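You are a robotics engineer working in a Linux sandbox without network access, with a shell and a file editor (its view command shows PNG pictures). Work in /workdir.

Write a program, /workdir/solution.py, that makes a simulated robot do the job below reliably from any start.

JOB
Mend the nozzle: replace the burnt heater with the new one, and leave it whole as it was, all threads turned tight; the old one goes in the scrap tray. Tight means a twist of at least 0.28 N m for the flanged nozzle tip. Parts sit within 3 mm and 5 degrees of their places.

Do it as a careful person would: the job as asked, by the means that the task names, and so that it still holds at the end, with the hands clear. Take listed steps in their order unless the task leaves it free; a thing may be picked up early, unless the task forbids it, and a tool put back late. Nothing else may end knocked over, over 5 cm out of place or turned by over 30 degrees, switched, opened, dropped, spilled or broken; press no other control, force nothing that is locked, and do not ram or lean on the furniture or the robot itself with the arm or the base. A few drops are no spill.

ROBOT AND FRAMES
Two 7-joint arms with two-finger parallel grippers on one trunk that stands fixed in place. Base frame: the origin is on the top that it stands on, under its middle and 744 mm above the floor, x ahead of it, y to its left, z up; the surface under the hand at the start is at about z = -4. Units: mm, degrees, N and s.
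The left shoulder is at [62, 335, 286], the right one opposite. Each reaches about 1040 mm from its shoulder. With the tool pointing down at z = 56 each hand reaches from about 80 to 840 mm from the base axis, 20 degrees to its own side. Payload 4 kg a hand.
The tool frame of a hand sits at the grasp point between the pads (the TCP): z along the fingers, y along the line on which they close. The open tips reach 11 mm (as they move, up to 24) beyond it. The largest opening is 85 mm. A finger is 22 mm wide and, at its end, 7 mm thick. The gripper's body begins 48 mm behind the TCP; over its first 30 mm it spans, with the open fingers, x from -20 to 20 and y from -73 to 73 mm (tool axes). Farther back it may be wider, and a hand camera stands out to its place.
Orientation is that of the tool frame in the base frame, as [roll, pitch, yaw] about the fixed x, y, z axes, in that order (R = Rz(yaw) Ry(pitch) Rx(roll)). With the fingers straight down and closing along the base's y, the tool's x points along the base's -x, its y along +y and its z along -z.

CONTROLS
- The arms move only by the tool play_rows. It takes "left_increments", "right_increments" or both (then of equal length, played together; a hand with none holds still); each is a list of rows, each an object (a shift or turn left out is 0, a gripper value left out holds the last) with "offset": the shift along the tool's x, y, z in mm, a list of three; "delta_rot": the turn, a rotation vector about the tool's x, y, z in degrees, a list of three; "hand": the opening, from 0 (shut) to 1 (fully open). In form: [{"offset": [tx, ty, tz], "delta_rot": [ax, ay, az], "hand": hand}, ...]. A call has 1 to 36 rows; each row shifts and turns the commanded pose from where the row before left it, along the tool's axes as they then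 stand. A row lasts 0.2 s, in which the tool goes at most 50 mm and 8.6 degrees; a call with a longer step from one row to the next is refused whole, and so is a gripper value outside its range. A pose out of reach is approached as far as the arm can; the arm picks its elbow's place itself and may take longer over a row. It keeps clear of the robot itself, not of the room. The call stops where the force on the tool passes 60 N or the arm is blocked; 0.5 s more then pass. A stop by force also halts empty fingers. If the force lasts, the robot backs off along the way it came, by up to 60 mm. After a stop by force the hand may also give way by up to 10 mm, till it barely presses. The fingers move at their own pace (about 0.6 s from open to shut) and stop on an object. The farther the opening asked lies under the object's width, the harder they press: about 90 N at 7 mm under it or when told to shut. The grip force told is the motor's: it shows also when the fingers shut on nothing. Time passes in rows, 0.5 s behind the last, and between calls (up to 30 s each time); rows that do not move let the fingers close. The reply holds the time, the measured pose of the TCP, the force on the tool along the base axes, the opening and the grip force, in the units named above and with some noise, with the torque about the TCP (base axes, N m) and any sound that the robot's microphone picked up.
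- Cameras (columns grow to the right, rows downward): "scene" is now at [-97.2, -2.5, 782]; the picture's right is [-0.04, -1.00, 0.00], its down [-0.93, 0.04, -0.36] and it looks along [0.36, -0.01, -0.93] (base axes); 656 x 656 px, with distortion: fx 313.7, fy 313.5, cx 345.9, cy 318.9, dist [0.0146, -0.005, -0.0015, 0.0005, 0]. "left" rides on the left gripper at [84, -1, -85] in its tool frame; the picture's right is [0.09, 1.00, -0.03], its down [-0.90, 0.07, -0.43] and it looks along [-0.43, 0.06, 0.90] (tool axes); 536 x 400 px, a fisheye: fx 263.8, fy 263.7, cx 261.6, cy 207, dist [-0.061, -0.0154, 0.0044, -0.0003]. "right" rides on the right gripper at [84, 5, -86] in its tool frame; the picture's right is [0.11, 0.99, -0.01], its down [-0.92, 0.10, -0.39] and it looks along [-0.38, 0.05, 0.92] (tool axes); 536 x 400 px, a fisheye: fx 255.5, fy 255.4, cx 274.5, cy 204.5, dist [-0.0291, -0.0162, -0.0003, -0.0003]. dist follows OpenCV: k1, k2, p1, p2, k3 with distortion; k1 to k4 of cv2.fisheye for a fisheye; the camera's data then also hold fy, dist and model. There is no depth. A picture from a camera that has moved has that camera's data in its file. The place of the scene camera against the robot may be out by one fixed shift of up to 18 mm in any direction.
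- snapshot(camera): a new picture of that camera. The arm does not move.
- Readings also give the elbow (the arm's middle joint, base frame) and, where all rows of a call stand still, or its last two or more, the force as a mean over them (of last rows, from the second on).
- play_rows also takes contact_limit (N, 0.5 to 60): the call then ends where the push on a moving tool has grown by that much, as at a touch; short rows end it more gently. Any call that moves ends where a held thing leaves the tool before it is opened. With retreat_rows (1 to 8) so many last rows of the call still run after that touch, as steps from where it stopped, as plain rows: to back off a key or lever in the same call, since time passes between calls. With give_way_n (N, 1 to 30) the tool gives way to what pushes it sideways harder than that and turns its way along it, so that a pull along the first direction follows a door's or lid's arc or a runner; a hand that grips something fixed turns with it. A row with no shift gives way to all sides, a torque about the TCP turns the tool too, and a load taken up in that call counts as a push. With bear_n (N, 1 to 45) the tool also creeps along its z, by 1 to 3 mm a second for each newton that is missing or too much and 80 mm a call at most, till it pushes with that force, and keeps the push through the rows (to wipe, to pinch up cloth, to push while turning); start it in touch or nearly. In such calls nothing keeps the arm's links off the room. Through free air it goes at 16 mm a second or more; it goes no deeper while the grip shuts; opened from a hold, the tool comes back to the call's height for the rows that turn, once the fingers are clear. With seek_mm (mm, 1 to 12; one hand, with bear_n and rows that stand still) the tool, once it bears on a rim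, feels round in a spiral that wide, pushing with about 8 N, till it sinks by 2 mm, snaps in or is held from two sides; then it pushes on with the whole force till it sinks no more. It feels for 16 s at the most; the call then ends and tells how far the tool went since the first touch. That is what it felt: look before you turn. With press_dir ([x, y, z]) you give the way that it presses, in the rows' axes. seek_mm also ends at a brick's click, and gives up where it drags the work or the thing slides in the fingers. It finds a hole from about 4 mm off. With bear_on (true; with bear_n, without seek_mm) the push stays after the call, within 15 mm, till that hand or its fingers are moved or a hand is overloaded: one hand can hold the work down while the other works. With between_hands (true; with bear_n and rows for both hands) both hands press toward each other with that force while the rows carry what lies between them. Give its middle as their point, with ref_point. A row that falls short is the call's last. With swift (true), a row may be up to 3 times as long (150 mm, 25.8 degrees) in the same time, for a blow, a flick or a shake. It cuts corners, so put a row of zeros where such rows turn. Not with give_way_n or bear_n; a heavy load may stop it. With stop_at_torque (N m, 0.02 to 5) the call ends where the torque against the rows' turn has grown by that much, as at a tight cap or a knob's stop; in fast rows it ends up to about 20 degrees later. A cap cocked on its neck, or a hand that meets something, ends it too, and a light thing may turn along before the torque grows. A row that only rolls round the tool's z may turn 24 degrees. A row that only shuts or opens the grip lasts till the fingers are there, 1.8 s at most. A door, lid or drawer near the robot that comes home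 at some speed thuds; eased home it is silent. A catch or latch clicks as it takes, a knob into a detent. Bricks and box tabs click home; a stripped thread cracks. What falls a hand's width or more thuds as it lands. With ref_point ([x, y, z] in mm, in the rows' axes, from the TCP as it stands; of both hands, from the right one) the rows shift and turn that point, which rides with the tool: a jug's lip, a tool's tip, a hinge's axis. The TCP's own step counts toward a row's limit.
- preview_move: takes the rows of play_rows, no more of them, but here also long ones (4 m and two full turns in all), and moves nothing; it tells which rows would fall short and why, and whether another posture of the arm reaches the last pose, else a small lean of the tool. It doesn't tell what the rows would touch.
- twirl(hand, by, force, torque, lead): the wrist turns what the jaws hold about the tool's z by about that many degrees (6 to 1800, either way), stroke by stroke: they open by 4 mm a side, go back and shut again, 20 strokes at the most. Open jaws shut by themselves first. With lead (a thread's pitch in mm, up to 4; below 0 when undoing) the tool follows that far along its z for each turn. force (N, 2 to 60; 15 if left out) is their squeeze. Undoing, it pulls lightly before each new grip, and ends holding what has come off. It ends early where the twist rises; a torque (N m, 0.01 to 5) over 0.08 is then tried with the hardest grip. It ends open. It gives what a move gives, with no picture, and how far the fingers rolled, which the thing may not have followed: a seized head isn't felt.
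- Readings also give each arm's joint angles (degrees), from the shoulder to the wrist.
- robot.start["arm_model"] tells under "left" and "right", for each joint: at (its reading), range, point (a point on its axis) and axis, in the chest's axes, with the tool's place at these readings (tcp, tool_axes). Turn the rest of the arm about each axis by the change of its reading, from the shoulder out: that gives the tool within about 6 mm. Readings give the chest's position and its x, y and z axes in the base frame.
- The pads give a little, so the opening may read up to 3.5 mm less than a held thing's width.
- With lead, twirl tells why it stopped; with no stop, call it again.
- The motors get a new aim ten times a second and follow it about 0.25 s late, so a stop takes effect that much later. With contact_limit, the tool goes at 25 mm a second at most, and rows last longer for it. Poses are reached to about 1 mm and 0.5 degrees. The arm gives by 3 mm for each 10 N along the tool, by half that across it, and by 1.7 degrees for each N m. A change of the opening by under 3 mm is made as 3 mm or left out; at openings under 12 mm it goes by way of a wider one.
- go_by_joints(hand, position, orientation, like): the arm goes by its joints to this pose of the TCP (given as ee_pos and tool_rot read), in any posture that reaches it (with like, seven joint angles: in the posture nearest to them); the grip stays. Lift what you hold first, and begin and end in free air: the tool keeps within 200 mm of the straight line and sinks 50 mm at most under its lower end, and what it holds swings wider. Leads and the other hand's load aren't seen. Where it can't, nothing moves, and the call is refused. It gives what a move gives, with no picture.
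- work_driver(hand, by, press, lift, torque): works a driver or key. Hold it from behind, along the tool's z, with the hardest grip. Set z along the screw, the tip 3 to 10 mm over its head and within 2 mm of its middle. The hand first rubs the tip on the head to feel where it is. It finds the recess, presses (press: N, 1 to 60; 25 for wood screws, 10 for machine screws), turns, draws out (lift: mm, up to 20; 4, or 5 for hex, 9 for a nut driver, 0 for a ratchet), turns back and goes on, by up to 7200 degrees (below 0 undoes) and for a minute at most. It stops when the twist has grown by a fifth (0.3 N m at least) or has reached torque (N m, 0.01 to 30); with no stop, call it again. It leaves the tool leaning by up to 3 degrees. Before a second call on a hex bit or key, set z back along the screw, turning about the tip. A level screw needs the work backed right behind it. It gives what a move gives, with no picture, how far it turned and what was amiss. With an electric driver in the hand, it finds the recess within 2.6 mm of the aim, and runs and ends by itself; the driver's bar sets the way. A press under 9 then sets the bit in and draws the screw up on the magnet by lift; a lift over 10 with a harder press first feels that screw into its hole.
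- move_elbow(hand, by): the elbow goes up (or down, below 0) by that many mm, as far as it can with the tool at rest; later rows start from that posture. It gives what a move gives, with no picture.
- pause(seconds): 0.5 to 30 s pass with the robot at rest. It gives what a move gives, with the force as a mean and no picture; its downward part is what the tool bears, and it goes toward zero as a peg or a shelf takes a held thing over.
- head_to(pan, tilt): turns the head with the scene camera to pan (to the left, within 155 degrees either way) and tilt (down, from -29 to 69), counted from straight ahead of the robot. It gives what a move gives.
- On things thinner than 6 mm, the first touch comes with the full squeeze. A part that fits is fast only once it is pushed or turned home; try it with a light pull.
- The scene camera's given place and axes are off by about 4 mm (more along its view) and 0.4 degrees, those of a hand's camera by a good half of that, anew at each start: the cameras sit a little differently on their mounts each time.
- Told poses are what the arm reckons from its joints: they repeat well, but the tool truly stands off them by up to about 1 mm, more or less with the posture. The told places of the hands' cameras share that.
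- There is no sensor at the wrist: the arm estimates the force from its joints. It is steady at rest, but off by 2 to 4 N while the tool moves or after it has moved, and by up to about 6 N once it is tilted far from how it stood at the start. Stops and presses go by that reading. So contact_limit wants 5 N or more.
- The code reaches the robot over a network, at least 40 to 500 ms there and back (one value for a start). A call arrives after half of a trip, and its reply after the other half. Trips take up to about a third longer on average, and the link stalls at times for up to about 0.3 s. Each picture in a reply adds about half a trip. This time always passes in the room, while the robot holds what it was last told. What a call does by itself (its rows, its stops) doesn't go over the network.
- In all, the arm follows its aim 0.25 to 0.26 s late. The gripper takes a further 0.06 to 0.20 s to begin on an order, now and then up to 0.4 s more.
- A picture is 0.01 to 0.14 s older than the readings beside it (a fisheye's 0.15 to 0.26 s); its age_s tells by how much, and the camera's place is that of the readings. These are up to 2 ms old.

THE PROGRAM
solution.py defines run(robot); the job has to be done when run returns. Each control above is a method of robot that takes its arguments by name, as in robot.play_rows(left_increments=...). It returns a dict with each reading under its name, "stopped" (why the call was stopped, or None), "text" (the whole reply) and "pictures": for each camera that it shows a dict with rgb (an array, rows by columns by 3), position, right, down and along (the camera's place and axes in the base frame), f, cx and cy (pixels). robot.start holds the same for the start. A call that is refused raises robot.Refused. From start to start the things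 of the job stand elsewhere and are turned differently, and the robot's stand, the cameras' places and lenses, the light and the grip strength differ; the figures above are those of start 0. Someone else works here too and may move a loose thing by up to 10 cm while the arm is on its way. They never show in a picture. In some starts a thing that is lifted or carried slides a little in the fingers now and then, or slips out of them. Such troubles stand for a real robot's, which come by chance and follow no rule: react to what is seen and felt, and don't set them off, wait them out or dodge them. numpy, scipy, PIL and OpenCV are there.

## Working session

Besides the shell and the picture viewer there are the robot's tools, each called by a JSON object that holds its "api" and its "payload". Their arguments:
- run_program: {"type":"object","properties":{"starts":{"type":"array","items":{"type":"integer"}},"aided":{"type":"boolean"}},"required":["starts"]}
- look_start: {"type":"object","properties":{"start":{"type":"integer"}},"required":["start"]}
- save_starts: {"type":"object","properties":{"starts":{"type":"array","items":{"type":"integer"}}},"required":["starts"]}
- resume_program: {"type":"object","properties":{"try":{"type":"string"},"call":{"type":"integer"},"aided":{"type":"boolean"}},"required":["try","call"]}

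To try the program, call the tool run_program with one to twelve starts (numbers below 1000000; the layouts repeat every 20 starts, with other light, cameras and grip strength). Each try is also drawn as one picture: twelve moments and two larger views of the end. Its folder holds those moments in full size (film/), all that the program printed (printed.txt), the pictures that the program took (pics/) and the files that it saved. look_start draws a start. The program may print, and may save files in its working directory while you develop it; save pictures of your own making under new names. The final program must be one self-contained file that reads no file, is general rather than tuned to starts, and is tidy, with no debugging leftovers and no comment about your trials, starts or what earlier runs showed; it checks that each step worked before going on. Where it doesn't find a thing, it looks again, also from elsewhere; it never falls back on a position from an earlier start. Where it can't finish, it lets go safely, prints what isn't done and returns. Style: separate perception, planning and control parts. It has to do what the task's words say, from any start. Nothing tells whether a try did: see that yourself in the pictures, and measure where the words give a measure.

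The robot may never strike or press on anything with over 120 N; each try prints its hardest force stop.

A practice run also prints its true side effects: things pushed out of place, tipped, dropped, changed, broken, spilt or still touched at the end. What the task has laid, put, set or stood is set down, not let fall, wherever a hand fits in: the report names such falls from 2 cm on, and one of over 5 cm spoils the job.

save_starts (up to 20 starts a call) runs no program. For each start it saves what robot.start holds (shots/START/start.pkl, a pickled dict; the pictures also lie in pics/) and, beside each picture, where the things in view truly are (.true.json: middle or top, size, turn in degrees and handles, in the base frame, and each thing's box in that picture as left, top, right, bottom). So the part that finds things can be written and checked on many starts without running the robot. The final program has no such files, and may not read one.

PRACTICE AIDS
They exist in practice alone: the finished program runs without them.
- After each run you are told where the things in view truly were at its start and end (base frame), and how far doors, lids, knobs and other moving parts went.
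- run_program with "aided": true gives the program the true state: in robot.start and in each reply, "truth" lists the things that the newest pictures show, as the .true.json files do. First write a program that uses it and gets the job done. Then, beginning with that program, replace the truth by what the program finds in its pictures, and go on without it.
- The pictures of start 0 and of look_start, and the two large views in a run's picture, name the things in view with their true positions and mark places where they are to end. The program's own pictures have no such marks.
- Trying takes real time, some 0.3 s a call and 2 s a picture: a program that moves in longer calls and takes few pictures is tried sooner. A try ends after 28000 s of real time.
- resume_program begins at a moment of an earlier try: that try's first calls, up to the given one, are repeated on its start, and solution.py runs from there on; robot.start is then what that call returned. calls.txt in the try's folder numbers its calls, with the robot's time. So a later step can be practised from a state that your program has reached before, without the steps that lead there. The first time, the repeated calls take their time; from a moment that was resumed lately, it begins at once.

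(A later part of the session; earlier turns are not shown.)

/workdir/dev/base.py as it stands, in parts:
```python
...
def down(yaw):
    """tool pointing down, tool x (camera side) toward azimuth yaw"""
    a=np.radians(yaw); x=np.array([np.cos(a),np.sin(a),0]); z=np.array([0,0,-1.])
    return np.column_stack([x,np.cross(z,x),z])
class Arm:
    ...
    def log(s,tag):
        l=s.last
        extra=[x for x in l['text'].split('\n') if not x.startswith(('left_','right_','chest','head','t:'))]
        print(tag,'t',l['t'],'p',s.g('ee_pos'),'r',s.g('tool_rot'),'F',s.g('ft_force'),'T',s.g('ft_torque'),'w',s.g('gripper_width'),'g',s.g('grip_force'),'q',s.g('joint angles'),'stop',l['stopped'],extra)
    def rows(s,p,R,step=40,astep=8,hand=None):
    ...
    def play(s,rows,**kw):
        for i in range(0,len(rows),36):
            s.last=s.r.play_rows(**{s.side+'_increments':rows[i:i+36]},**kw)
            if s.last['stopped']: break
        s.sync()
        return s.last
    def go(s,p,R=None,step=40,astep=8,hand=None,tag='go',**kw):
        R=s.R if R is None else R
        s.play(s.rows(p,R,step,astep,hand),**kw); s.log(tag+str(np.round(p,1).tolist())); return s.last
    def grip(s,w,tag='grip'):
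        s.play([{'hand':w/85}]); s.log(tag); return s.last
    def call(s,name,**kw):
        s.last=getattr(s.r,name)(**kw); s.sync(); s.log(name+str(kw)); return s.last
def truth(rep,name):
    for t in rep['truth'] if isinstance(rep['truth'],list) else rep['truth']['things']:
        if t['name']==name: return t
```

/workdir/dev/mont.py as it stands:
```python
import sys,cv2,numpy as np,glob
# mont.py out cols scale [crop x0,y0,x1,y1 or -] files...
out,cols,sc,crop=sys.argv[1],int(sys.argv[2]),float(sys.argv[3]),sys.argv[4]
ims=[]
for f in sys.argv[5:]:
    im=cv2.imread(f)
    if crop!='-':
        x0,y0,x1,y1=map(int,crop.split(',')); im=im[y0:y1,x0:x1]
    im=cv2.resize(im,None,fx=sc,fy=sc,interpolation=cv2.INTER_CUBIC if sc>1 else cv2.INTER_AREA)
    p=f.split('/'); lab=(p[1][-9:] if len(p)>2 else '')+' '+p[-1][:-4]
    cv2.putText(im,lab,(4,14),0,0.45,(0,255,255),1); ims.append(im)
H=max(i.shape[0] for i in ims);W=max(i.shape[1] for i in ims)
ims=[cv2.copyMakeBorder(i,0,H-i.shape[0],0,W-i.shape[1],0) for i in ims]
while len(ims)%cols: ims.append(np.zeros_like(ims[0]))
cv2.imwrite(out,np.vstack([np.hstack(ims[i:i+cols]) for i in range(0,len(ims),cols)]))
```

{"api": "run_program", "payload": {"starts": [9], "aided": true}}

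```text
start 9: the program ran to its end; ended at 36 s after 32 calls; force stops 0; side effects: none; picture: runs/003_start9/film.png
truly, at the start (base frame, mm): new heater middle [305.0, -355.0, 11.0], turned 1.0 degrees; retaining collar middle [247.0, -55.0, 83.0], turned -90.0 degrees; flanged nozzle tip middle [247.0, -55.0, 103.0], turned 145.0 degrees; burnt heater middle [244.0, -55.0, 57.0], turned -90.0 degrees; scrap tray top [239.0, 101.0, -6.0], turned -86.0 degrees; leaflet middle [509.0, -168.0, 122.0], turned -77.0 degrees; scrap tray middle [239.0, 101.0, 5.0], turned -86.0 degrees
truly, at the end (base frame, mm): new heater middle [305.0, -355.0, 11.0], turned 1.0 degrees; retaining collar middle [247.0, -55.0, 83.0], turned -90.0 degrees; flanged nozzle tip middle [247.0, -55.0, 103.0], turned 145.0 degrees; burnt heater middle [244.0, -55.0, 57.0], turned -90.0 degrees; scrap tray top [239.0, 101.0, -6.0], turned -86.0 degrees; leaflet middle [509.0, -168.0, 122.0], turned -77.0 degrees; scrap tray middle [239.0, 101.0, 5.0], turned -86.0 degrees
25] w 85.1 g 0.0 q [155.8, -64.6, 50.7, 126.5, 45.5, 101.9, 153.3] stop None ["right joints allow a turn about the tool's z of: [360.0, -30.0]"]
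go[297.0, -175.0, 60.0] t 20.9 p [296.3, -175.0, 59.6] r [-179.9, 0.0, -119.9] F [-0.9, -1.1, -0.3] T [0.27, 0.03, 0.07] w 85.1 g 0.1 q [161.8, -77.0, 82.2, 137.2, 75.5, 85.8, 120.7] stop None ["right joints allow a turn about the tool's z of: [330.0, -60.0]"]
go[267.0, -205.0, 230.0] t 23.0 p [267.5, -204.7, 229.8] r [179.8, 0.4, -169.9] F [-2.2, 0.5, -1.9] T [-0.03, -0.13, -0.16] w 85.1 g 0.1 q [144.2, -51.5, 59.2, 127.0, 42.7, 86.7, 89.3] stop None ["right joints allow a turn about the tool's z of: [330.0, -110.0]"]
go[450.5, -69.7, 251.7] t 24.8 p [451.2, -69.0, 251.0] r [-179.5, 29.4, -166.9] F [-0.1, -1.1, 0.9] T [0.3, 0.22, -0.05] w 85.1 g 0.0 q [163.4, -47.0, 80.9, 116.0, 77.4, 78.5, 88.3] stop None ["right joints allow a turn about the tool's z of: [290.0, -90.0]"]
go[404.2, -80.4, 153.2] t 26.1 p [403.7, -81.3, 151.9] r [179.9, 15.3, -166.9] F [0.1, -0.2, 0.1] T [0.18, 0.05, -0.02] w 85.1 g 0.0 q [167.1, -56.3, 88.0, 120.0, 75.0, 75.9, 85.6] stop None ["right joints allow a turn about the tool's z of: [280.0, -90.0]"]
go[473.0, -167.2, 251.7] t 27.7 p [474.2, -167.3, 252.4] r [179.6, 29.8, -167.0] F [0.2, 0.2, -0.1] T [0.04, 0.27, -0.23] w 85.1 g 0.1 q [143.4, -51.6, 71.0, 122.1, 77.8, 77.3, 98.4] stop None ["right joints allow a turn about the tool's z of: [320.0, -80.0]"]
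go[426.7, -177.8, 153.2] t 29.1 p [426.6, -177.7, 152.6] r [180.0, 15.1, -166.9] F [0.4, -0.5, 1.0] T [0.18, 0.16, 0.01] w 85.1 g 0.1 q [149.1, -58.7, 81.9, 125.5, 75.1, 76.3, 96.0] stop None ["right joints allow a turn about the tool's z of: [320.0, -80.0]"]
go[500.0, -284.1, 251.7] t 31.6 p [499.3, -282.9, 252.0] r [-179.8, 30.2, -167.0] F [0.2, -1.1, -0.2] T [0.31, 0.03, -0.07] w 85.1 g 0.1 q [124.2, -59.2, 64.9, 123.0, 78.1, 77.7, 115.6] stop None ["right joints allow a turn about the tool's z of: [360.0, -60.0]"]
go[453.7, -294.8, 153.2] t 32.9 p [453.1, -295.2, 152.6] r [179.8, 14.8, -167.2] F [-0.2, -1.7, 1.5] T [0.23, 0.23, 0.06] w 85.1 g 0.0 q [128.6, -65.0, 76.4, 125.6, 75.4, 79.2, 114.9] stop None ["right joints allow a turn about the tool's z of: [360.0, -60.0]"]
go[267.0, -205.0, 300.0] t 35.8 p [268.1, -205.3, 299.7] r [-179.8, 0.2, -169.8] F [0.2, -0.4, -1.7] T [0.22, 0.13, -0.07] w 85.1 g 0.1 q [134.9, -41.4, 55.2, 116.5, 33.2, 90.3, 102.5] stop None ["right joints allow a turn about the tool's z of: [330.0, -110.0]"]
```

```bash
cd /workdir; F=($(ls runs/003_start9/pics/*_right.png)); python3 dev/mont.py v/a.png 3 2.4 150,80,390,320 ${F[@]:1:6}; python3 - <<EOF
import cv2,numpy as np
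F="${F[@]:7:6}".split()
ims=[cv2.resize(cv2.rotate(cv2.imread(f),cv2.ROTATE_180),None,fx=1.1,fy=1.1) for f in F]
cv2.imwrite('v/b.png',np.vstack([np.hstack(ims[0::2]),np.hstack(ims[1::2])]))
EOF
```

```text
(no output)
```

View /workdir/v/a.png

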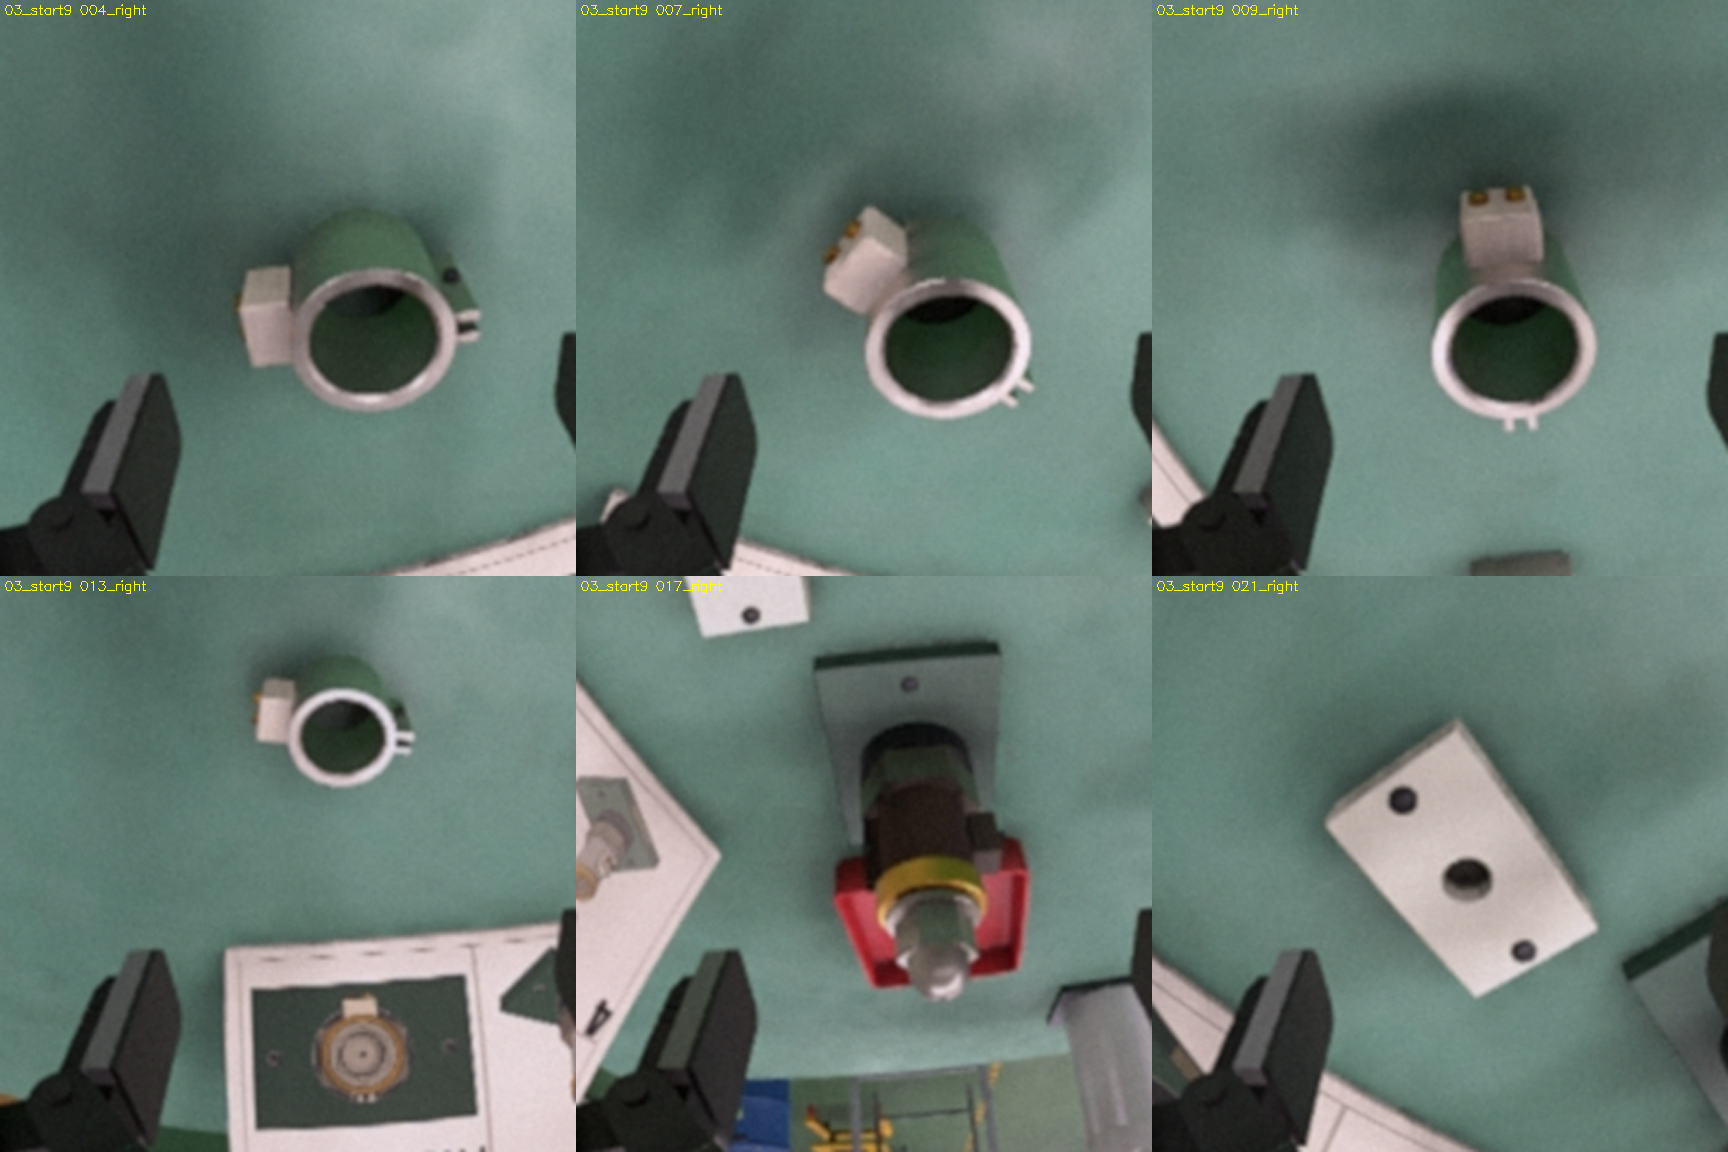

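View /workdir/v/b.png

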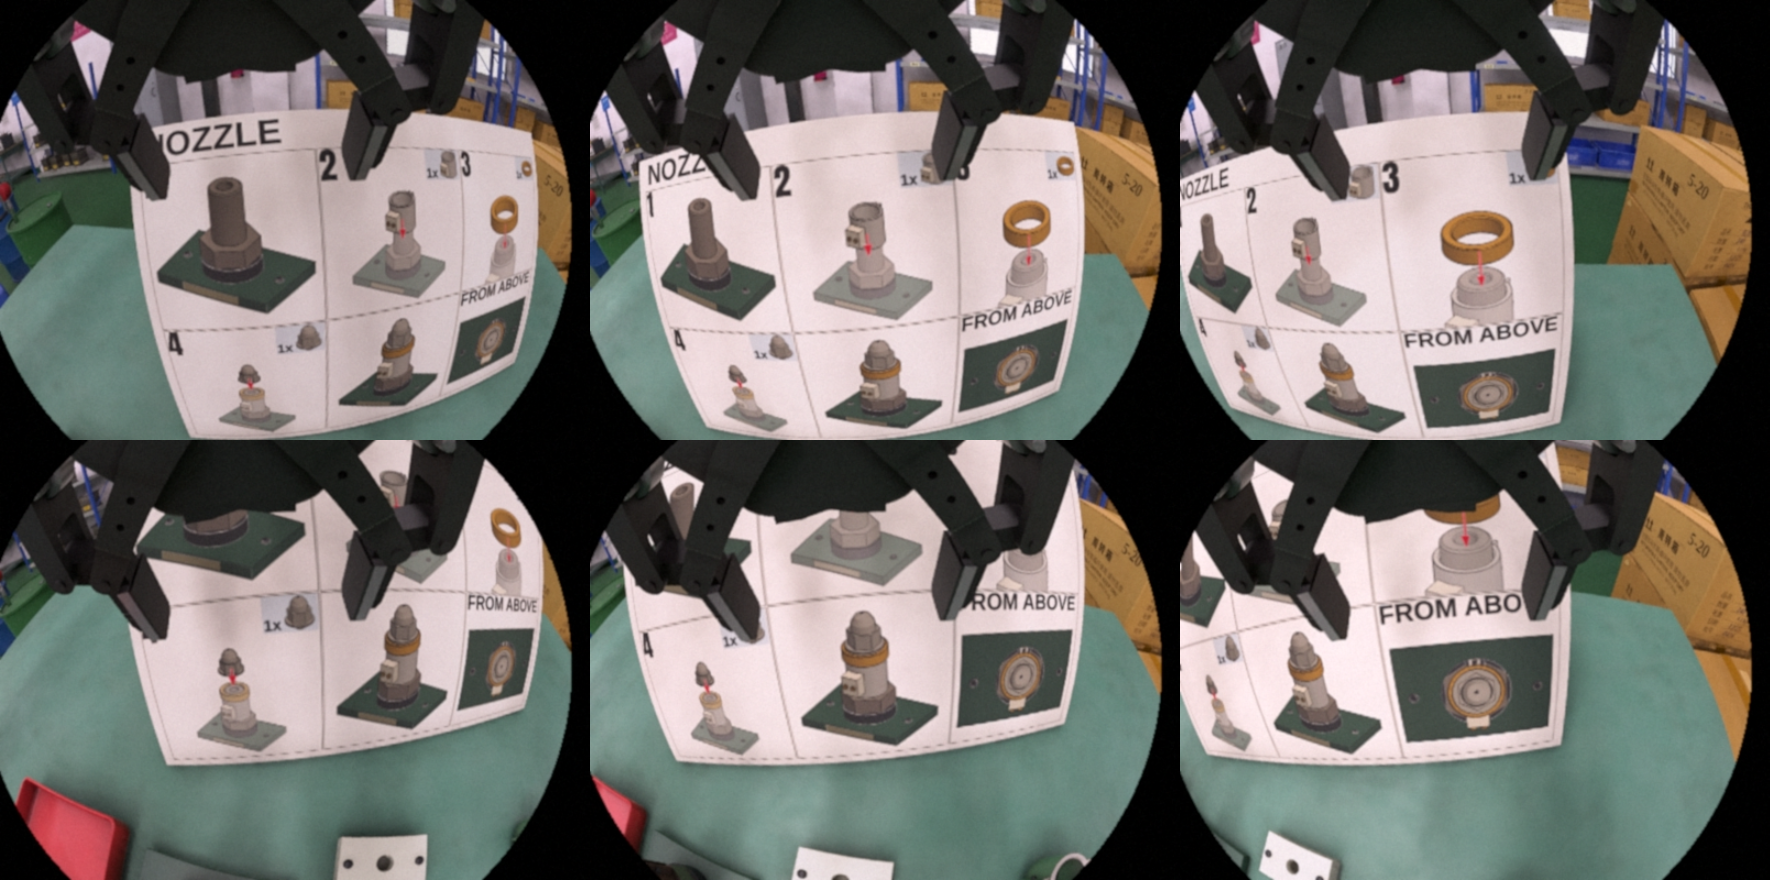

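```bash
cd /workdir; sed -i "s/if not x.startswith(('left_','right_','chest','head','t:'))/if not x.startswith(('left_','right_','chest','head','t:','right joints allow','left joints allow'))/; s/,'q',s.g('joint angles')/,'q7',s.g('joint angles')[6]/" dev/base.py; cat > dev/e3.py <<'EOF'
def run(robot):
    a=Arm(robot,'right')
    tip=truth(robot.start,'flanged nozzle tip'); c=np.array(tip['centre']); top=tip['foot_top_z'][1]
    col=truth(robot.start,'retaining collar'); ct=col['foot_top_z'][1]
    R=down(175)
    a.go([c[0],c[1]-60,330],R)
    a.go([c[0],c[1],top+40],R,hand=50/85)
    for i in range(4): a.go([c[0],c[1],top+40],R)
    a.play([{}]); a.log('null')
    a.play([{'offset':[0,0,0.01]}]); a.log('null')
    a.play([{'offset':[0,0.5,0]}]); a.log('y.5')
    a.play([{'offset':[0,0.5,0]}]); a.log('y.5')
    a.play([{'offset':[0,-0.5,0]}]); a.log('-y.5')
    a.play([{'offset':[0,-0.5,0]}]); a.log('-y.5')
    a.go([c[0],c[1],ct+30],R,step=10)
    a.go([c[0],c[1],ct+30],R,step=10)
    robot.snapshot(camera='right')
    a.grip(20)
    robot.snapshot(camera='right')
    r=a.call('twirl',hand='right',by=-720,force=40,lead=-1.5,torque=1.0)
    r=robot.snapshot(camera='right'); print(truth(r,'flanged nozzle tip'))
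    r=a.call('twirl',hand='right',by=-1800,force=40,lead=-1.5,torque=1.0)
    r=robot.snapshot(camera='right'); print(truth(r,'flanged nozzle tip'))
EOF
cat dev/base.py dev/e3.py > solution.py
```

```text
(no output)
```

{"api": "run_program", "payload": {"starts": [9], "aided": true}}

```text
start 9: the program ran to its end; ended at 116 s after 21 calls; force stops 0; side effects: noz tip is still touched; picture: runs/004_start9/film.png
truly, at the start (base frame, mm): new heater middle [305.0, -355.0, 11.0], turned 1.0 degrees; retaining collar middle [247.0, -55.0, 83.0], turned -90.0 degrees; flanged nozzle tip middle [247.0, -55.0, 103.0], turned 145.0 degrees; burnt heater middle [244.0, -55.0, 57.0], turned -90.0 degrees; scrap tray top [239.0, 101.0, -6.0], turned -86.0 degrees; leaflet middle [509.0, -168.0, 122.0], turned -77.0 degrees; scrap tray middle [239.0, 101.0, 5.0], turned -86.0 degrees
truly, at the end (base frame, mm): new heater middle [305.0, -355.0, 11.0], turned 1.0 degrees; retaining collar middle [247.0, -55.0, 83.0], turned -90.0 degrees; flanged nozzle tip middle [247.0, -54.0, 113.0], turned 75.0 degrees; burnt heater middle [244.0, -55.0, 57.0], turned -90.0 degrees; scrap tray top [239.0, 101.0, -6.0], turned -86.0 degrees; scrap tray middle [239.0, 101.0, 5.0], turned -86.0 degrees; leaflet middle [509.0, -168.0, 122.0], turned -77.0 degrees
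.07] w 50.4 g 0.0 q7 149.5 stop None []
go[247.0, -55.0, 167.0] t 5.9 p [246.8, -55.2, 167.0] r [-179.9, 0.0, 175.0] F [-1.1, 0.4, -0.3] T [-0.03, -0.17, -0.08] w 50.4 g 0.1 q7 149.5 stop None []
go[247.0, -55.0, 167.0] t 6.7 p [247.6, -55.2, 166.8] r [-179.9, -0.1, 175.0] F [-1.3, 0.6, -0.6] T [-0.19, -0.21, -0.13] w 50.4 g 0.2 q7 149.7 stop None []
null t 7.5 p [247.5, -55.2, 166.8] r [-179.9, 0.0, 175.0] F [-1.3, 0.6, -0.5] T [-0.18, -0.21, -0.14] w 50.4 g 0.0 q7 149.6 stop None []
null t 8.3 p [247.5, -55.2, 166.8] r [-179.9, 0.0, 175.0] F [-1.3, 0.5, -0.5] T [-0.18, -0.21, -0.14] w 50.4 g 0.1 q7 149.6 stop None []
y.5 t 9.1 p [247.5, -55.2, 166.8] r [-179.9, 0.0, 175.0] F [-1.3, 0.5, -0.5] T [-0.18, -0.22, -0.11] w 50.4 g 0.0 q7 149.6 stop None []
y.5 t 9.8 p [247.8, -54.3, 167.0] r [-179.9, 0.0, 175.0] F [-1.6, 0.5, -0.9] T [0.01, -0.18, -0.02] w 50.4 g 0.0 q7 149.6 stop None []
-y.5 t 10.6 p [247.8, -54.2, 167.1] r [-179.9, 0.0, 175.0] F [-1.6, 0.5, -0.9] T [0.03, -0.18, -0.03] w 50.4 g 0.1 q7 149.6 stop None []
-y.5 t 11.4 p [247.6, -55.3, 166.9] r [-179.9, 0.0, 175.0] F [-1.3, 0.7, -1.2] T [0.03, -0.22, -0.11] w 50.4 g 0.1 q7 149.6 stop None []
go[247.0, -55.0, 120.0] t 13.0 p [247.5, -54.6, 120.0] r [179.7, 0.0, 175.0] F [-0.3, 0.4, 0.9] T [-0.01, -0.18, 0.0] w 50.4 g 0.0 q7 157.1 stop None []
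go[247.0, -55.0, 120.0] t 13.8 p [246.4, -54.3, 120.5] r [-179.9, 0.0, 175.0] F [-0.2, 0.5, 0.5] T [0.01, -0.17, -0.03] w 50.4 g 0.0 q7 156.3 stop None []
grip t 15.7 p [246.5, -53.8, 120.4] r [-179.9, 0.0, 175.0] F [0.3, 2.8, 0.3] T [0.16, 0.14, -0.19] w 27.5 g 52.7 q7 156.4 stop None []
twirl{'hand': 'right', 'by': -720, 'force': 40, 'lead': -1.5, 'torque': 1.0} t 90.8 p [248.1, -53.5, 123.6] r [-179.6, 0.8, 174.9] F [-0.3, -0.3, -1.1] T [0.27, 0.05, -0.09] w 42.0 g 0.1 q7 84.2 stop None ['fingers rolled: -720.0', 'strokes: 6']
{'name': 'flanged nozzle tip', 'centre': [247.0, -55.0, 107.0], 'size': [39.0, 39.0, 48.0], 'yaw': 145.0, 'tilt': 0, 'foot_top_z': [83.0, 131.0]}
twirl{'hand': 'right', 'by': -1800, 'force': 40, 'lead': -1.5, 'torque': 1.0} t 115.5 p [247.6, -53.5, 129.0] r [-179.4, 0.1, -74.8] F [-0.3, -0.2, -3.1] T [0.15, -0.13, -0.22] w 27.5 g 66.9 q7 169.1 stop it has come off its thread and is still held ['fingers rolled: -290.0', 'strokes: 3', 'stopped: it has come off its thread and is still held']
{'name': 'flanged nozzle tip', 'centre': [247.0, -54.0, 113.0], 'size': [39.0, 39.0, 48.0], 'yaw': 75.0, 'tilt': 2, 'foot_top_z': [88.0, 137.0]}
```

```bash
cd /workdir; head -13 runs/004_start9/printed.txt | cut -c1-130; tail -8 runs/004_start9/calls.txt
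```

```text
go[247.0, -115.0, 330.0] t 1.8 p [247.2, -114.4, 330.0] r [-179.9, 0.0, 175.0] F [0.8, -0.8, 0.2] T [0.36, -0.17, 0.07] w 85.1 g 0
go[247.0, -55.0, 167.0] t 3.5 p [247.1, -55.4, 166.8] r [-179.7, -0.1, 175.0] F [-1.3, -0.3, 0.4] T [0.42, -0.16, 0.0] w 50.4 g 0.
go[247.0, -55.0, 167.0] t 4.3 p [246.7, -54.1, 167.0] r [179.6, 0.0, 175.0] F [-1.6, -0.3, 0.3] T [0.08, -0.26, -0.09] w 50.4 g 0.
go[247.0, -55.0, 167.0] t 5.0 p [246.7, -55.2, 167.1] r [-179.9, 0.0, 175.0] F [-1.1, 0.4, -0.2] T [-0.04, -0.18, -0.07] w 50.4 g 
go[247.0, -55.0, 167.0] t 5.9 p [246.8, -55.2, 167.0] r [-179.9, 0.0, 175.0] F [-1.1, 0.4, -0.3] T [-0.03, -0.17, -0.08] w 50.4 g 
go[247.0, -55.0, 167.0] t 6.7 p [247.6, -55.2, 166.8] r [-179.9, -0.1, 175.0] F [-1.3, 0.6, -0.6] T [-0.19, -0.21, -0.13] w 50.4 g
null t 7.5 p [247.5, -55.2, 166.8] r [-179.9, 0.0, 175.0] F [-1.3, 0.6, -0.5] T [-0.18, -0.21, -0.14] w 50.4 g 0.0 q7 149.6 stop N
null t 8.3 p [247.5, -55.2, 166.8] r [-179.9, 0.0, 175.0] F [-1.3, 0.5, -0.5] T [-0.18, -0.21, -0.14] w 50.4 g 0.1 q7 149.6 stop N
y.5 t 9.1 p [247.5, -55.2, 166.8] r [-179.9, 0.0, 175.0] F [-1.3, 0.5, -0.5] T [-0.18, -0.22, -0.11] w 50.4 g 0.0 q7 149.6 stop No
y.5 t 9.8 p [247.8, -54.3, 167.0] r [-179.9, 0.0, 175.0] F [-1.6, 0.5, -0.9] T [0.01, -0.18, -0.02] w 50.4 g 0.0 q7 149.6 stop Non
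-y.5 t 10.6 p [247.8, -54.2, 167.1] r [-179.9, 0.0, 175.0] F [-1.6, 0.5, -0.9] T [0.03, -0.18, -0.03] w 50.4 g 0.1 q7 149.6 stop N
-y.5 t 11.4 p [247.6, -55.3, 166.9] r [-179.9, 0.0, 175.0] F [-1.3, 0.7, -1.2] T [0.03, -0.22, -0.11] w 50.4 g 0.1 q7 149.6 stop N
go[247.0, -55.0, 120.0] t 13.0 p [247.5, -54.6, 120.0] r [179.7, 0.0, 175.0] F [-0.3, 0.4, 0.9] T [-0.01, -0.18, 0.0] w 50.4 g 0.0
14 13.8 s play_rows
15 13.9 s snapshot
16 15.7 s play_rows
17 15.8 s snapshot
18 90.8 s twirl
19 90.8 s snapshot
20 115.5 s twirl
21 115.6 s snapshot
```

```bash
cd /workdir; cat > dev/cam.py <<'EOF'
import numpy as np, cv2, json
class View:
    def __init__(s,pic):
        s.rgb=np.asarray(pic['rgb']); s.pos=np.array(pic['position'],float)
        A=np.array([pic['right'],pic['down'],pic['along']],float); u,_,vt=np.linalg.svd(A); s.A=u@vt
        s.f=np.array([pic['f'],pic.get('fy',pic['f'])]); s.c=np.array([pic['cx'],pic['cy']]); s.d=np.array(pic.get('dist',[0]*5),float); s.fish=pic.get('model')=='fisheye'
    def project(s,P):
        q=(np.asarray(P,float)-s.pos)@s.A.T; d=s.d
        if s.fish:
            r=np.hypot(q[...,0],q[...,1])+1e-9; th=np.arctan2(r,q[...,2]); t2=th*th
            k=th*(1+t2*(d[0]+t2*(d[1]+t2*(d[2]+t2*d[3]))))/r
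            return q[...,:2]*k[...,None]*s.f+s.c
        x=q[...,0]/q[...,2]; y=q[...,1]/q[...,2]; r2=x*x+y*y; k=1+r2*(d[0]+r2*(d[1]+r2*d[4]))
        return np.stack([x*k+2*d[2]*x*y+d[3]*(r2+2*x*x),y*k+d[2]*(r2+2*y*y)+2*d[3]*x*y],-1)*s.f+s.c
    def ray(s,uv):
        uv=np.asarray(uv,float).reshape(-1,1,2); K=np.array([[s.f[0],0,s.c[0]],[0,s.f[1],s.c[1]],[0,0,1]])
        n=(cv2.fisheye.undistortPoints(uv,K,s.d) if s.fish else cv2.undistortPoints(uv,K,s.d)).reshape(-1,2)
        r=np.c_[n,np.ones(len(n))]@s.A; return r/np.linalg.norm(r,axis=1)[:,None]
    def hit(s,uv,z):
        r=s.ray(uv); return s.pos+r*((z-s.pos[2])/r[:,2])[:,None]
    def plan(s,c,z,half,res):
        g=np.arange(-half,half+1e-6,res); X,Y=np.meshgrid(c[0]-g,c[1]-g,indexing='ij')
        uv=s.project(np.stack([X,Y,np.full_like(X,z)],-1)).astype(np.float32)
        return cv2.remap(s.rgb,uv[...,0],uv[...,1],cv2.INTER_CUBIC)
def load(f):
    f=f.replace('.png','').replace('.json','')
    d=json.load(open(f+'.json')); d['rgb']=cv2.imread(f+'.png')[...,::-1].copy(); return View(d)
EOF
python3 - <<'EOF'
import sys; sys.path.insert(0,'dev')
from cam import *
v=load('runs/003_start9/pics/021_right')
uv=np.array([[1467,879],[1403,800],[1523,951],[1326,826],[1460,722],[1598,928],[1477,997]],float); uv=(uv-[1152,576]+.5)/2.4-.5+[150,80]
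for z in (-9,3,7,11,15): print(z,np.round(v.hit(uv,z)[:,:2],1).tolist())
v2=load('runs/003_start9/pics/017_right')
uv=(np.array([[751,615],[704,637],[808,620]])-[576,576]+.5)/2.4-.5+[150,80]
for z in (-9,3,7,11,15): print(z,np.round(v2.hit(uv,z)[:,:2],1).tolist())
EOF
```

```text
-9 [[309.2, -176.3], [309.0, -207.1], [310.1, -144.4], [332.0, -214.1], [283.1, -215.7], [286.1, -137.3], [333.1, -137.5]]
3 [[305.4, -181.6], [305.2, -210.0], [306.3, -152.3], [326.5, -216.5], [281.4, -217.9], [284.2, -145.7], [327.4, -145.9]]
7 [[304.2, -183.4], [304.0, -211.0], [305.0, -154.9], [324.6, -217.3], [280.8, -218.7], [283.5, -148.5], [325.6, -148.7]]
11 [[302.9, -185.2], [302.7, -211.9], [303.7, -157.5], [322.8, -218.1], [280.2, -219.5], [282.9, -151.3], [323.7, -151.5]]
15 [[301.7, -187.0], [301.5, -212.9], [302.5, -160.1], [320.9, -218.9], [279.7, -220.2], [282.2, -154.1], [321.8, -154.3]]
-9 [[309.7, -142.8], [332.5, -136.2], [286.6, -136.1]]
3 [[306.6, -149.3], [328.1, -143.1], [284.8, -143.0]]
7 [[305.6, -151.5], [326.7, -145.3], [284.2, -145.2]]
11 [[304.6, -153.7], [325.2, -147.6], [283.6, -147.5]]
15 [[303.6, -155.8], [323.8, -149.9], [283.0, -149.8]]
```

```bash
cd /workdir; python3 - <<'EOF'
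s=open('dev/base.py').read()
s=s.replace("""        s.play(s.rows(p,R,step,astep,hand),**kw); s.log""","""        s.play(s.rows(p,R,step,astep,hand),**kw)
        if not s.last['stopped'] and np.linalg.norm(s.p-p)<3 and not kw.get('bear_n'): s.p=np.array(p,float); s.R=R
        s.log""")
s=s.replace("s.play([{'hand':w/85}]); s.log","p,R=s.p,s.R; s.play([{'hand':w/85}]); s.p,s.R=p,R; s.log")
s+='''
def snap(robot,*names,cam='right'):
    r=robot.snapshot(camera=cam)
    for n in names:
        t=truth(r,n)
        print('   TRUE',n,t and (t['centre'],t['yaw'],t['tilt'],t['foot_top_z']))
    return r
TIP,COL,OLD,NEW='flanged nozzle tip','retaining collar','burnt heater','new heater'
'''
open('dev/base.py','w').write(s)
EOF
cat > dev/e4.py <<'EOF'
def run(robot):
    a=Arm(robot,'right')
    c=[247,-55]
    a.go(a.p+[0,0,40],step=10); snap(robot,TIP)
    R=down(180)
    a.go([304,-183,170],R); snap(robot,TIP)
    a.go([304,-183,60],R); snap(robot,TIP)
    a.go([304,-183,30],R,step=2,contact_limit=6); snap(robot,TIP)
    a.grip(45); snap(robot,TIP)
    a.go([304,-183,170],R); snap(robot,TIP)
    a.go([*c,150],R,hand=65/85); snap(robot,COL)
    a.go([*c,77+22],R,step=10); snap(robot,COL)
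    a.grip(40); snap(robot,COL)
    a.go([*c,77+22+6],R,step=2); 
    a.go([*c,140],R,step=5); snap(robot,COL)
    a.go([200,-200,140],R); snap(robot,COL)
    a.go([200,-200,25],R); snap(robot,COL)
    a.go([200,-200,5],R,step=2,contact_limit=6); snap(robot,COL)
    a.grip(60);snap(robot,COL)
    a.go([200,-200,150],R); snap(robot,COL)
    a.go([*c,150],R); snap(robot,OLD)
    a.go([*c,77],R,step=10); snap(robot,OLD)
    a.grip(33); snap(robot,OLD)
    a.go([*c,87],R,step=3); 
    a.go([*c,97],R,step=3); 
    a.go([*c,150],R,step=5); snap(robot,OLD)
    a.go([239,101,150],R); snap(robot,OLD)
    a.go([239,101,50],R); snap(robot,OLD)
    a.go([239,101,25],R,step=2,contact_limit=6); snap(robot,OLD)
    a.grip(60)
    a.go([239,101,150],R,hand=1); snap(robot,OLD)
    a.go([*c,150],R); snap(robot)
    a.go([*c,105],R); snap(robot)
    a.go([c[0]+60,c[1],105],R); snap(robot)
    a.go([*c,150],R);
EOF
cat dev/base.py dev/e4.py > solution.py
```

```text
(no output)
```

{"api": "resume_program", "payload": {"try": "004_start9", "call": 21, "aided": true}}

```text
start 9: the program ran to its end; ended at 171 s after 58 calls; force stops 0; side effects: none; picture: runs/005_start9/film.png
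truly, at the start (base frame, mm): new heater middle [305.0, -355.0, 11.0], turned 1.0 degrees; retaining collar middle [247.0, -55.0, 83.0], turned -90.0 degrees; flanged nozzle tip middle [247.0, -55.0, 103.0], turned 145.0 degrees; burnt heater middle [244.0, -55.0, 57.0], turned -90.0 degrees; scrap tray top [239.0, 101.0, -6.0], turned -86.0 degrees; leaflet middle [509.0, -168.0, 122.0], turned -77.0 degrees; scrap tray middle [239.0, 101.0, 5.0], turned -86.0 degrees
truly, at the end (base frame, mm): new heater middle [305.0, -355.0, 11.0], turned 1.0 degrees; retaining collar middle [188.0, -173.0, -3.0], turned -87.0 degrees; flanged nozzle tip middle [306.0, -180.0, 19.0], turned -2.0 degrees; burnt heater middle [237.0, 100.0, 15.0], turned -90.0 degrees; scrap tray top [239.0, 101.0, -6.0], turned -86.0 degrees; scrap tray middle [239.0, 101.0, 5.0], turned -86.0 degrees; leaflet middle [509.0, -168.0, 122.0], turned -77.0 degrees
er ([245.0, -55.0, 57.0], -90.0, 0, [36.0, 77.0])
go[247, -55, 87] t 152.2 p [246.2, -54.2, 86.5] r [179.8, -0.4, -179.8] F [0.3, 2.5, -2.8] T [0.2, 0.06, -0.25] w 40.0 g 39.9 q7 63.8 stop None []
go[247, -55, 97] t 153.6 p [246.3, -54.1, 96.4] r [179.7, -0.4, -179.8] F [-0.6, 3.8, -2.7] T [-0.04, 0.16, -0.19] w 40.0 g 39.7 q7 65.1 stop None []
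go[247, -55, 150] t 156.4 p [246.5, -55.0, 150.4] r [179.9, -0.2, -179.9] F [-1.2, -1.0, -2.8] T [0.16, -0.12, -0.19] w 40.0 g 40.0 q7 70.9 stop None []
   TRUE burnt heater ([245.0, -56.0, 129.0], -90.0, 0, [109.0, 150.0])
go[239, 101, 150] t 158.8 p [238.5, 100.0, 150.6] r [179.8, -0.3, -179.9] F [-0.6, -1.4, -0.9] T [0.22, -0.11, -0.15] w 40.0 g 39.6 q7 69.5 stop None []
   TRUE burnt heater ([237.0, 99.0, 129.0], -90.0, 0, [109.0, 150.0])
go[239, 101, 50] t 160.1 p [238.5, 100.2, 50.4] r [179.9, -0.3, -179.9] F [-0.7, -0.9, -1.9] T [0.25, -0.03, -0.16] w 40.0 g 39.8 q7 63.1 stop None []
   TRUE burnt heater ([237.0, 99.0, 29.0], -90.0, 0, [8.0, 50.0])
go[239, 101, 25] t 162.9 p [238.7, 100.5, 36.5] r [179.8, -0.3, -179.9] F [0.5, -0.4, 0.1] T [0.11, 0.16, 0.16] w 40.0 g 39.3 q7 62.3 stop stopped in row 10 (right hand): the force on the tool changed by as much as was asked; the commanded pose now lies on the row's line, as far along as the tool got ["stopped in row 10 (right hand): the force on the tool changed by as much as was asked; the commanded pose now lies on the row's line, as far along as the tool got"]
   TRUE burnt heater ([237.0, 100.0, 15.0], -90.0, 0, [-6.0, 36.0])
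grip t 165.0 p [238.8, 100.5, 36.5] r [179.9, -0.3, -179.9] F [0.4, -0.5, -0.2] T [0.14, 0.18, 0.18] w 60.1 g 0.1 q7 62.3 stop None []
go[239, 101, 150] t 166.3 p [238.1, 101.6, 149.8] r [179.9, 0.1, -179.9] F [-0.6, -0.1, -0.9] T [-0.1, -0.05, -0.15] w 84.7 g 0.0 q7 69.4 stop None []
   TRUE burnt heater ([237.0, 100.0, 15.0], -90.0, 0, [-6.0, 36.0])
go[247, -55, 150] t 167.9 p [245.9, -54.6, 150.4] r [179.7, 0.2, -179.8] F [-0.4, 0.9, -1.6] T [-0.07, -0.03, -0.14] w 84.7 g 0.1 q7 71.0 stop None []
go[247, -55, 105] t 169.0 p [245.5, -54.3, 104.8] r [-179.8, 0.0, -179.9] F [-1.2, -1.1, -1.0] T [0.22, 0.02, 0.01] w 84.7 g 0.1 q7 66.1 stop None []
go[307, -55, 105] t 170.2 p [306.3, -55.0, 104.6] r [-179.9, -0.1, -179.9] F [-0.7, 1.0, -0.2] T [-0.06, 0.0, -0.07] w 84.7 g 0.1 q7 76.1 stop None []
go[247, -55, 150] t 171.3 p [245.3, -55.0, 149.6] r [-179.9, 0.3, -179.9] F [0.3, 0.7, -0.3] T [0.0, 0.31, 0.0] w 84.7 g 0.0 q7 71.3 stop None []
```

```bash
cd /workdir; D=$(ls -d runs/* | tail -1); echo $D; head -30 $D/printed.txt | sed 's/ stop None \[\]//; s/ T \[[^]]*\]//; s/ q7 [0-9.]*//'
```

```text
runs/005_start9
go[247.7, -53.4, 169.1] t 117.0 p [247.4, -53.8, 169.4] r [-179.4, 0.1, -74.8] F [-0.5, -0.2, -2.8] w 27.5 g 66.7
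   TRUE flanged nozzle tip ([247.0, -55.0, 153.0], 75.0, 2, [128.0, 177.0])
go[304, -183, 170] t 120.8 p [304.4, -183.6, 169.9] r [179.9, 0.0, -179.6] F [-1.6, 0.2, -2.0] w 27.5 g 66.8
   TRUE flanged nozzle tip ([303.0, -184.0, 154.0], -29.0, 2, [129.0, 178.0])
go[304, -183, 60] t 122.4 p [304.5, -183.4, 60.2] r [179.9, 0.0, -179.9] F [-0.1, -0.8, -2.1] w 27.5 g 66.8
   TRUE flanged nozzle tip ([303.0, -184.0, 44.0], -30.0, 1, [19.0, 69.0])
go[304, -183, 30] t 124.8 p [304.3, -182.4, 46.7] r [179.9, 0.0, -179.9] F [-0.9, -1.1, 0.3] w 27.5 g 66.8 stop stopped in row 9 (right hand): the force on the tool changed by as much as was asked; the commanded pose now lies on the row's line, as far along as the tool got ["stopped in row 9 (right hand): the force on the tool changed by as much as was asked; the commanded pose now lies on the row's line, as far along as the tool got"]
   TRUE flanged nozzle tip ([303.0, -183.0, 31.0], -30.0, 2, [6.0, 55.0])
grip t 126.0 p [304.3, -182.4, 46.6] r [179.9, 0.0, -179.9] F [-0.6, -1.1, -0.2] w 44.9 g 0.1
   TRUE flanged nozzle tip ([306.0, -180.0, 19.0], -2.0, 0, [-5.0, 43.0])
go[304, -183, 170] t 127.5 p [303.7, -183.2, 170.4] r [179.8, 0.1, -179.9] F [0.1, -0.4, -1.4] w 44.9 g 0.1
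   TRUE flanged nozzle tip ([306.0, -180.0, 19.0], -2.0, 0, [-5.0, 43.0])
go[247, -55, 150] t 129.1 p [245.8, -54.4, 149.9] r [-180.0, 0.0, -180.0] F [-1.4, -0.3, -0.5] w 64.9 g 0.0
   TRUE retaining collar ([247.0, -55.0, 83.0], -90.0, 0, [77.0, 90.0])
go[247, -55, 99] t 131.0 p [245.6, -55.8, 98.6] r [179.8, -0.1, -179.9] F [0.0, -1.5, 0.1] w 64.9 g 0.0
   TRUE retaining collar ([247.0, -55.0, 83.0], -90.0, 0, [77.0, 90.0])
grip t 132.3 p [246.4, -54.2, 99.6] r [179.7, 0.0, -179.8] F [-0.3, 1.4, 0.1] w 45.1 g 29.3
   TRUE retaining collar ([247.0, -55.0, 83.0], -90.0, 0, [77.0, 90.0])
go[247, -55, 105] t 133.7 p [246.3, -53.9, 104.8] r [179.9, -0.1, -179.9] F [-0.2, 1.1, -2.6] w 45.1 g 29.4
go[247, -55, 140] t 135.7 p [246.2, -55.7, 140.5] r [-179.9, 0.0, -179.9] F [-1.3, 0.7, -2.3] w 45.1 g 29.3
   TRUE retaining collar ([247.0, -56.0, 124.0], -90.0, 1, [118.0, 130.0])
go[200, -200, 140] t 137.4 p [199.7, -201.4, 140.1] r [-179.8, -0.1, -179.9] F [0.3, 0.0, -1.6] w 45.1 g 29.3
   TRUE retaining collar ([200.0, -202.0, 124.0], -90.0, 1, [118.0, 131.0])
go[200, -200, 25] t 139.1 p [200.7, -200.1, 109.6] r [-179.9, -0.1, -179.8] F [-0.4, -1.2, -1.3] w 45.1 g 28.8 stop None ['right hand out of reach, approached as far as the arm can: row 1 (row 1: joint 4 at its end (1 is at the shoulder); short by 8.0 mm and 0.0 degrees)']
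   TRUE retaining collar ([201.0, -201.0, 94.0], -90.0, 1, [87.0, 100.0])
go[200, -200, 5] t 142.4 p [203.5, -197.1, 97.8] r [-179.3, -0.5, -179.9] F [-0.9, -0.7, -0.2] w 45.1 g 28.9 stop None ['right hand out of reach, approached as far as the arm can: row 5 (row 5: joint 4 at its end (1 is at the shoulder); short by 4.0 mm and 0.0 degrees)']
   TRUE retaining collar ([204.0, -198.0, 82.0], -90.0, 1, [75.0, 89.0])
grip t 143.7 p [203.5, -197.1, 97.8] r [-179.3, -0.5, -179.9] F [-0.9, -0.7, 0.6] w 60.5 g 0.0 stop None ['heard: thud']
   TRUE retaining collar ([188.0, -173.0, -3.0], -87.0, 0, [-9.0, 3.0])
go[200, -200, 150] t 144.9 p [200.0, -200.2, 150.0] r [179.9, -0.2, -179.9] F [-0.5, 0.1, -1.2] w 60.1 g 0.0
```

```bash
cd /workdir; F=($(ls runs/005_start9/pics/*_right.png)); echo ${#F[@]}; N=${#F[@]}; python3 dev/mont.py v/a.png 4 1.7 160,80,420,340 ${F[@]:N-26:1} ${F[@]:N-24:1} ${F[@]:N-22:1} ${F[@]:N-20:1} ${F[@]:N-18:1} ${F[@]:N-17:1} ${F[@]:N-10:1} ${F[@]:N-8:1} ${F[@]:N-5:1} ${F[@]:N-3:3}
```

```text
27
```

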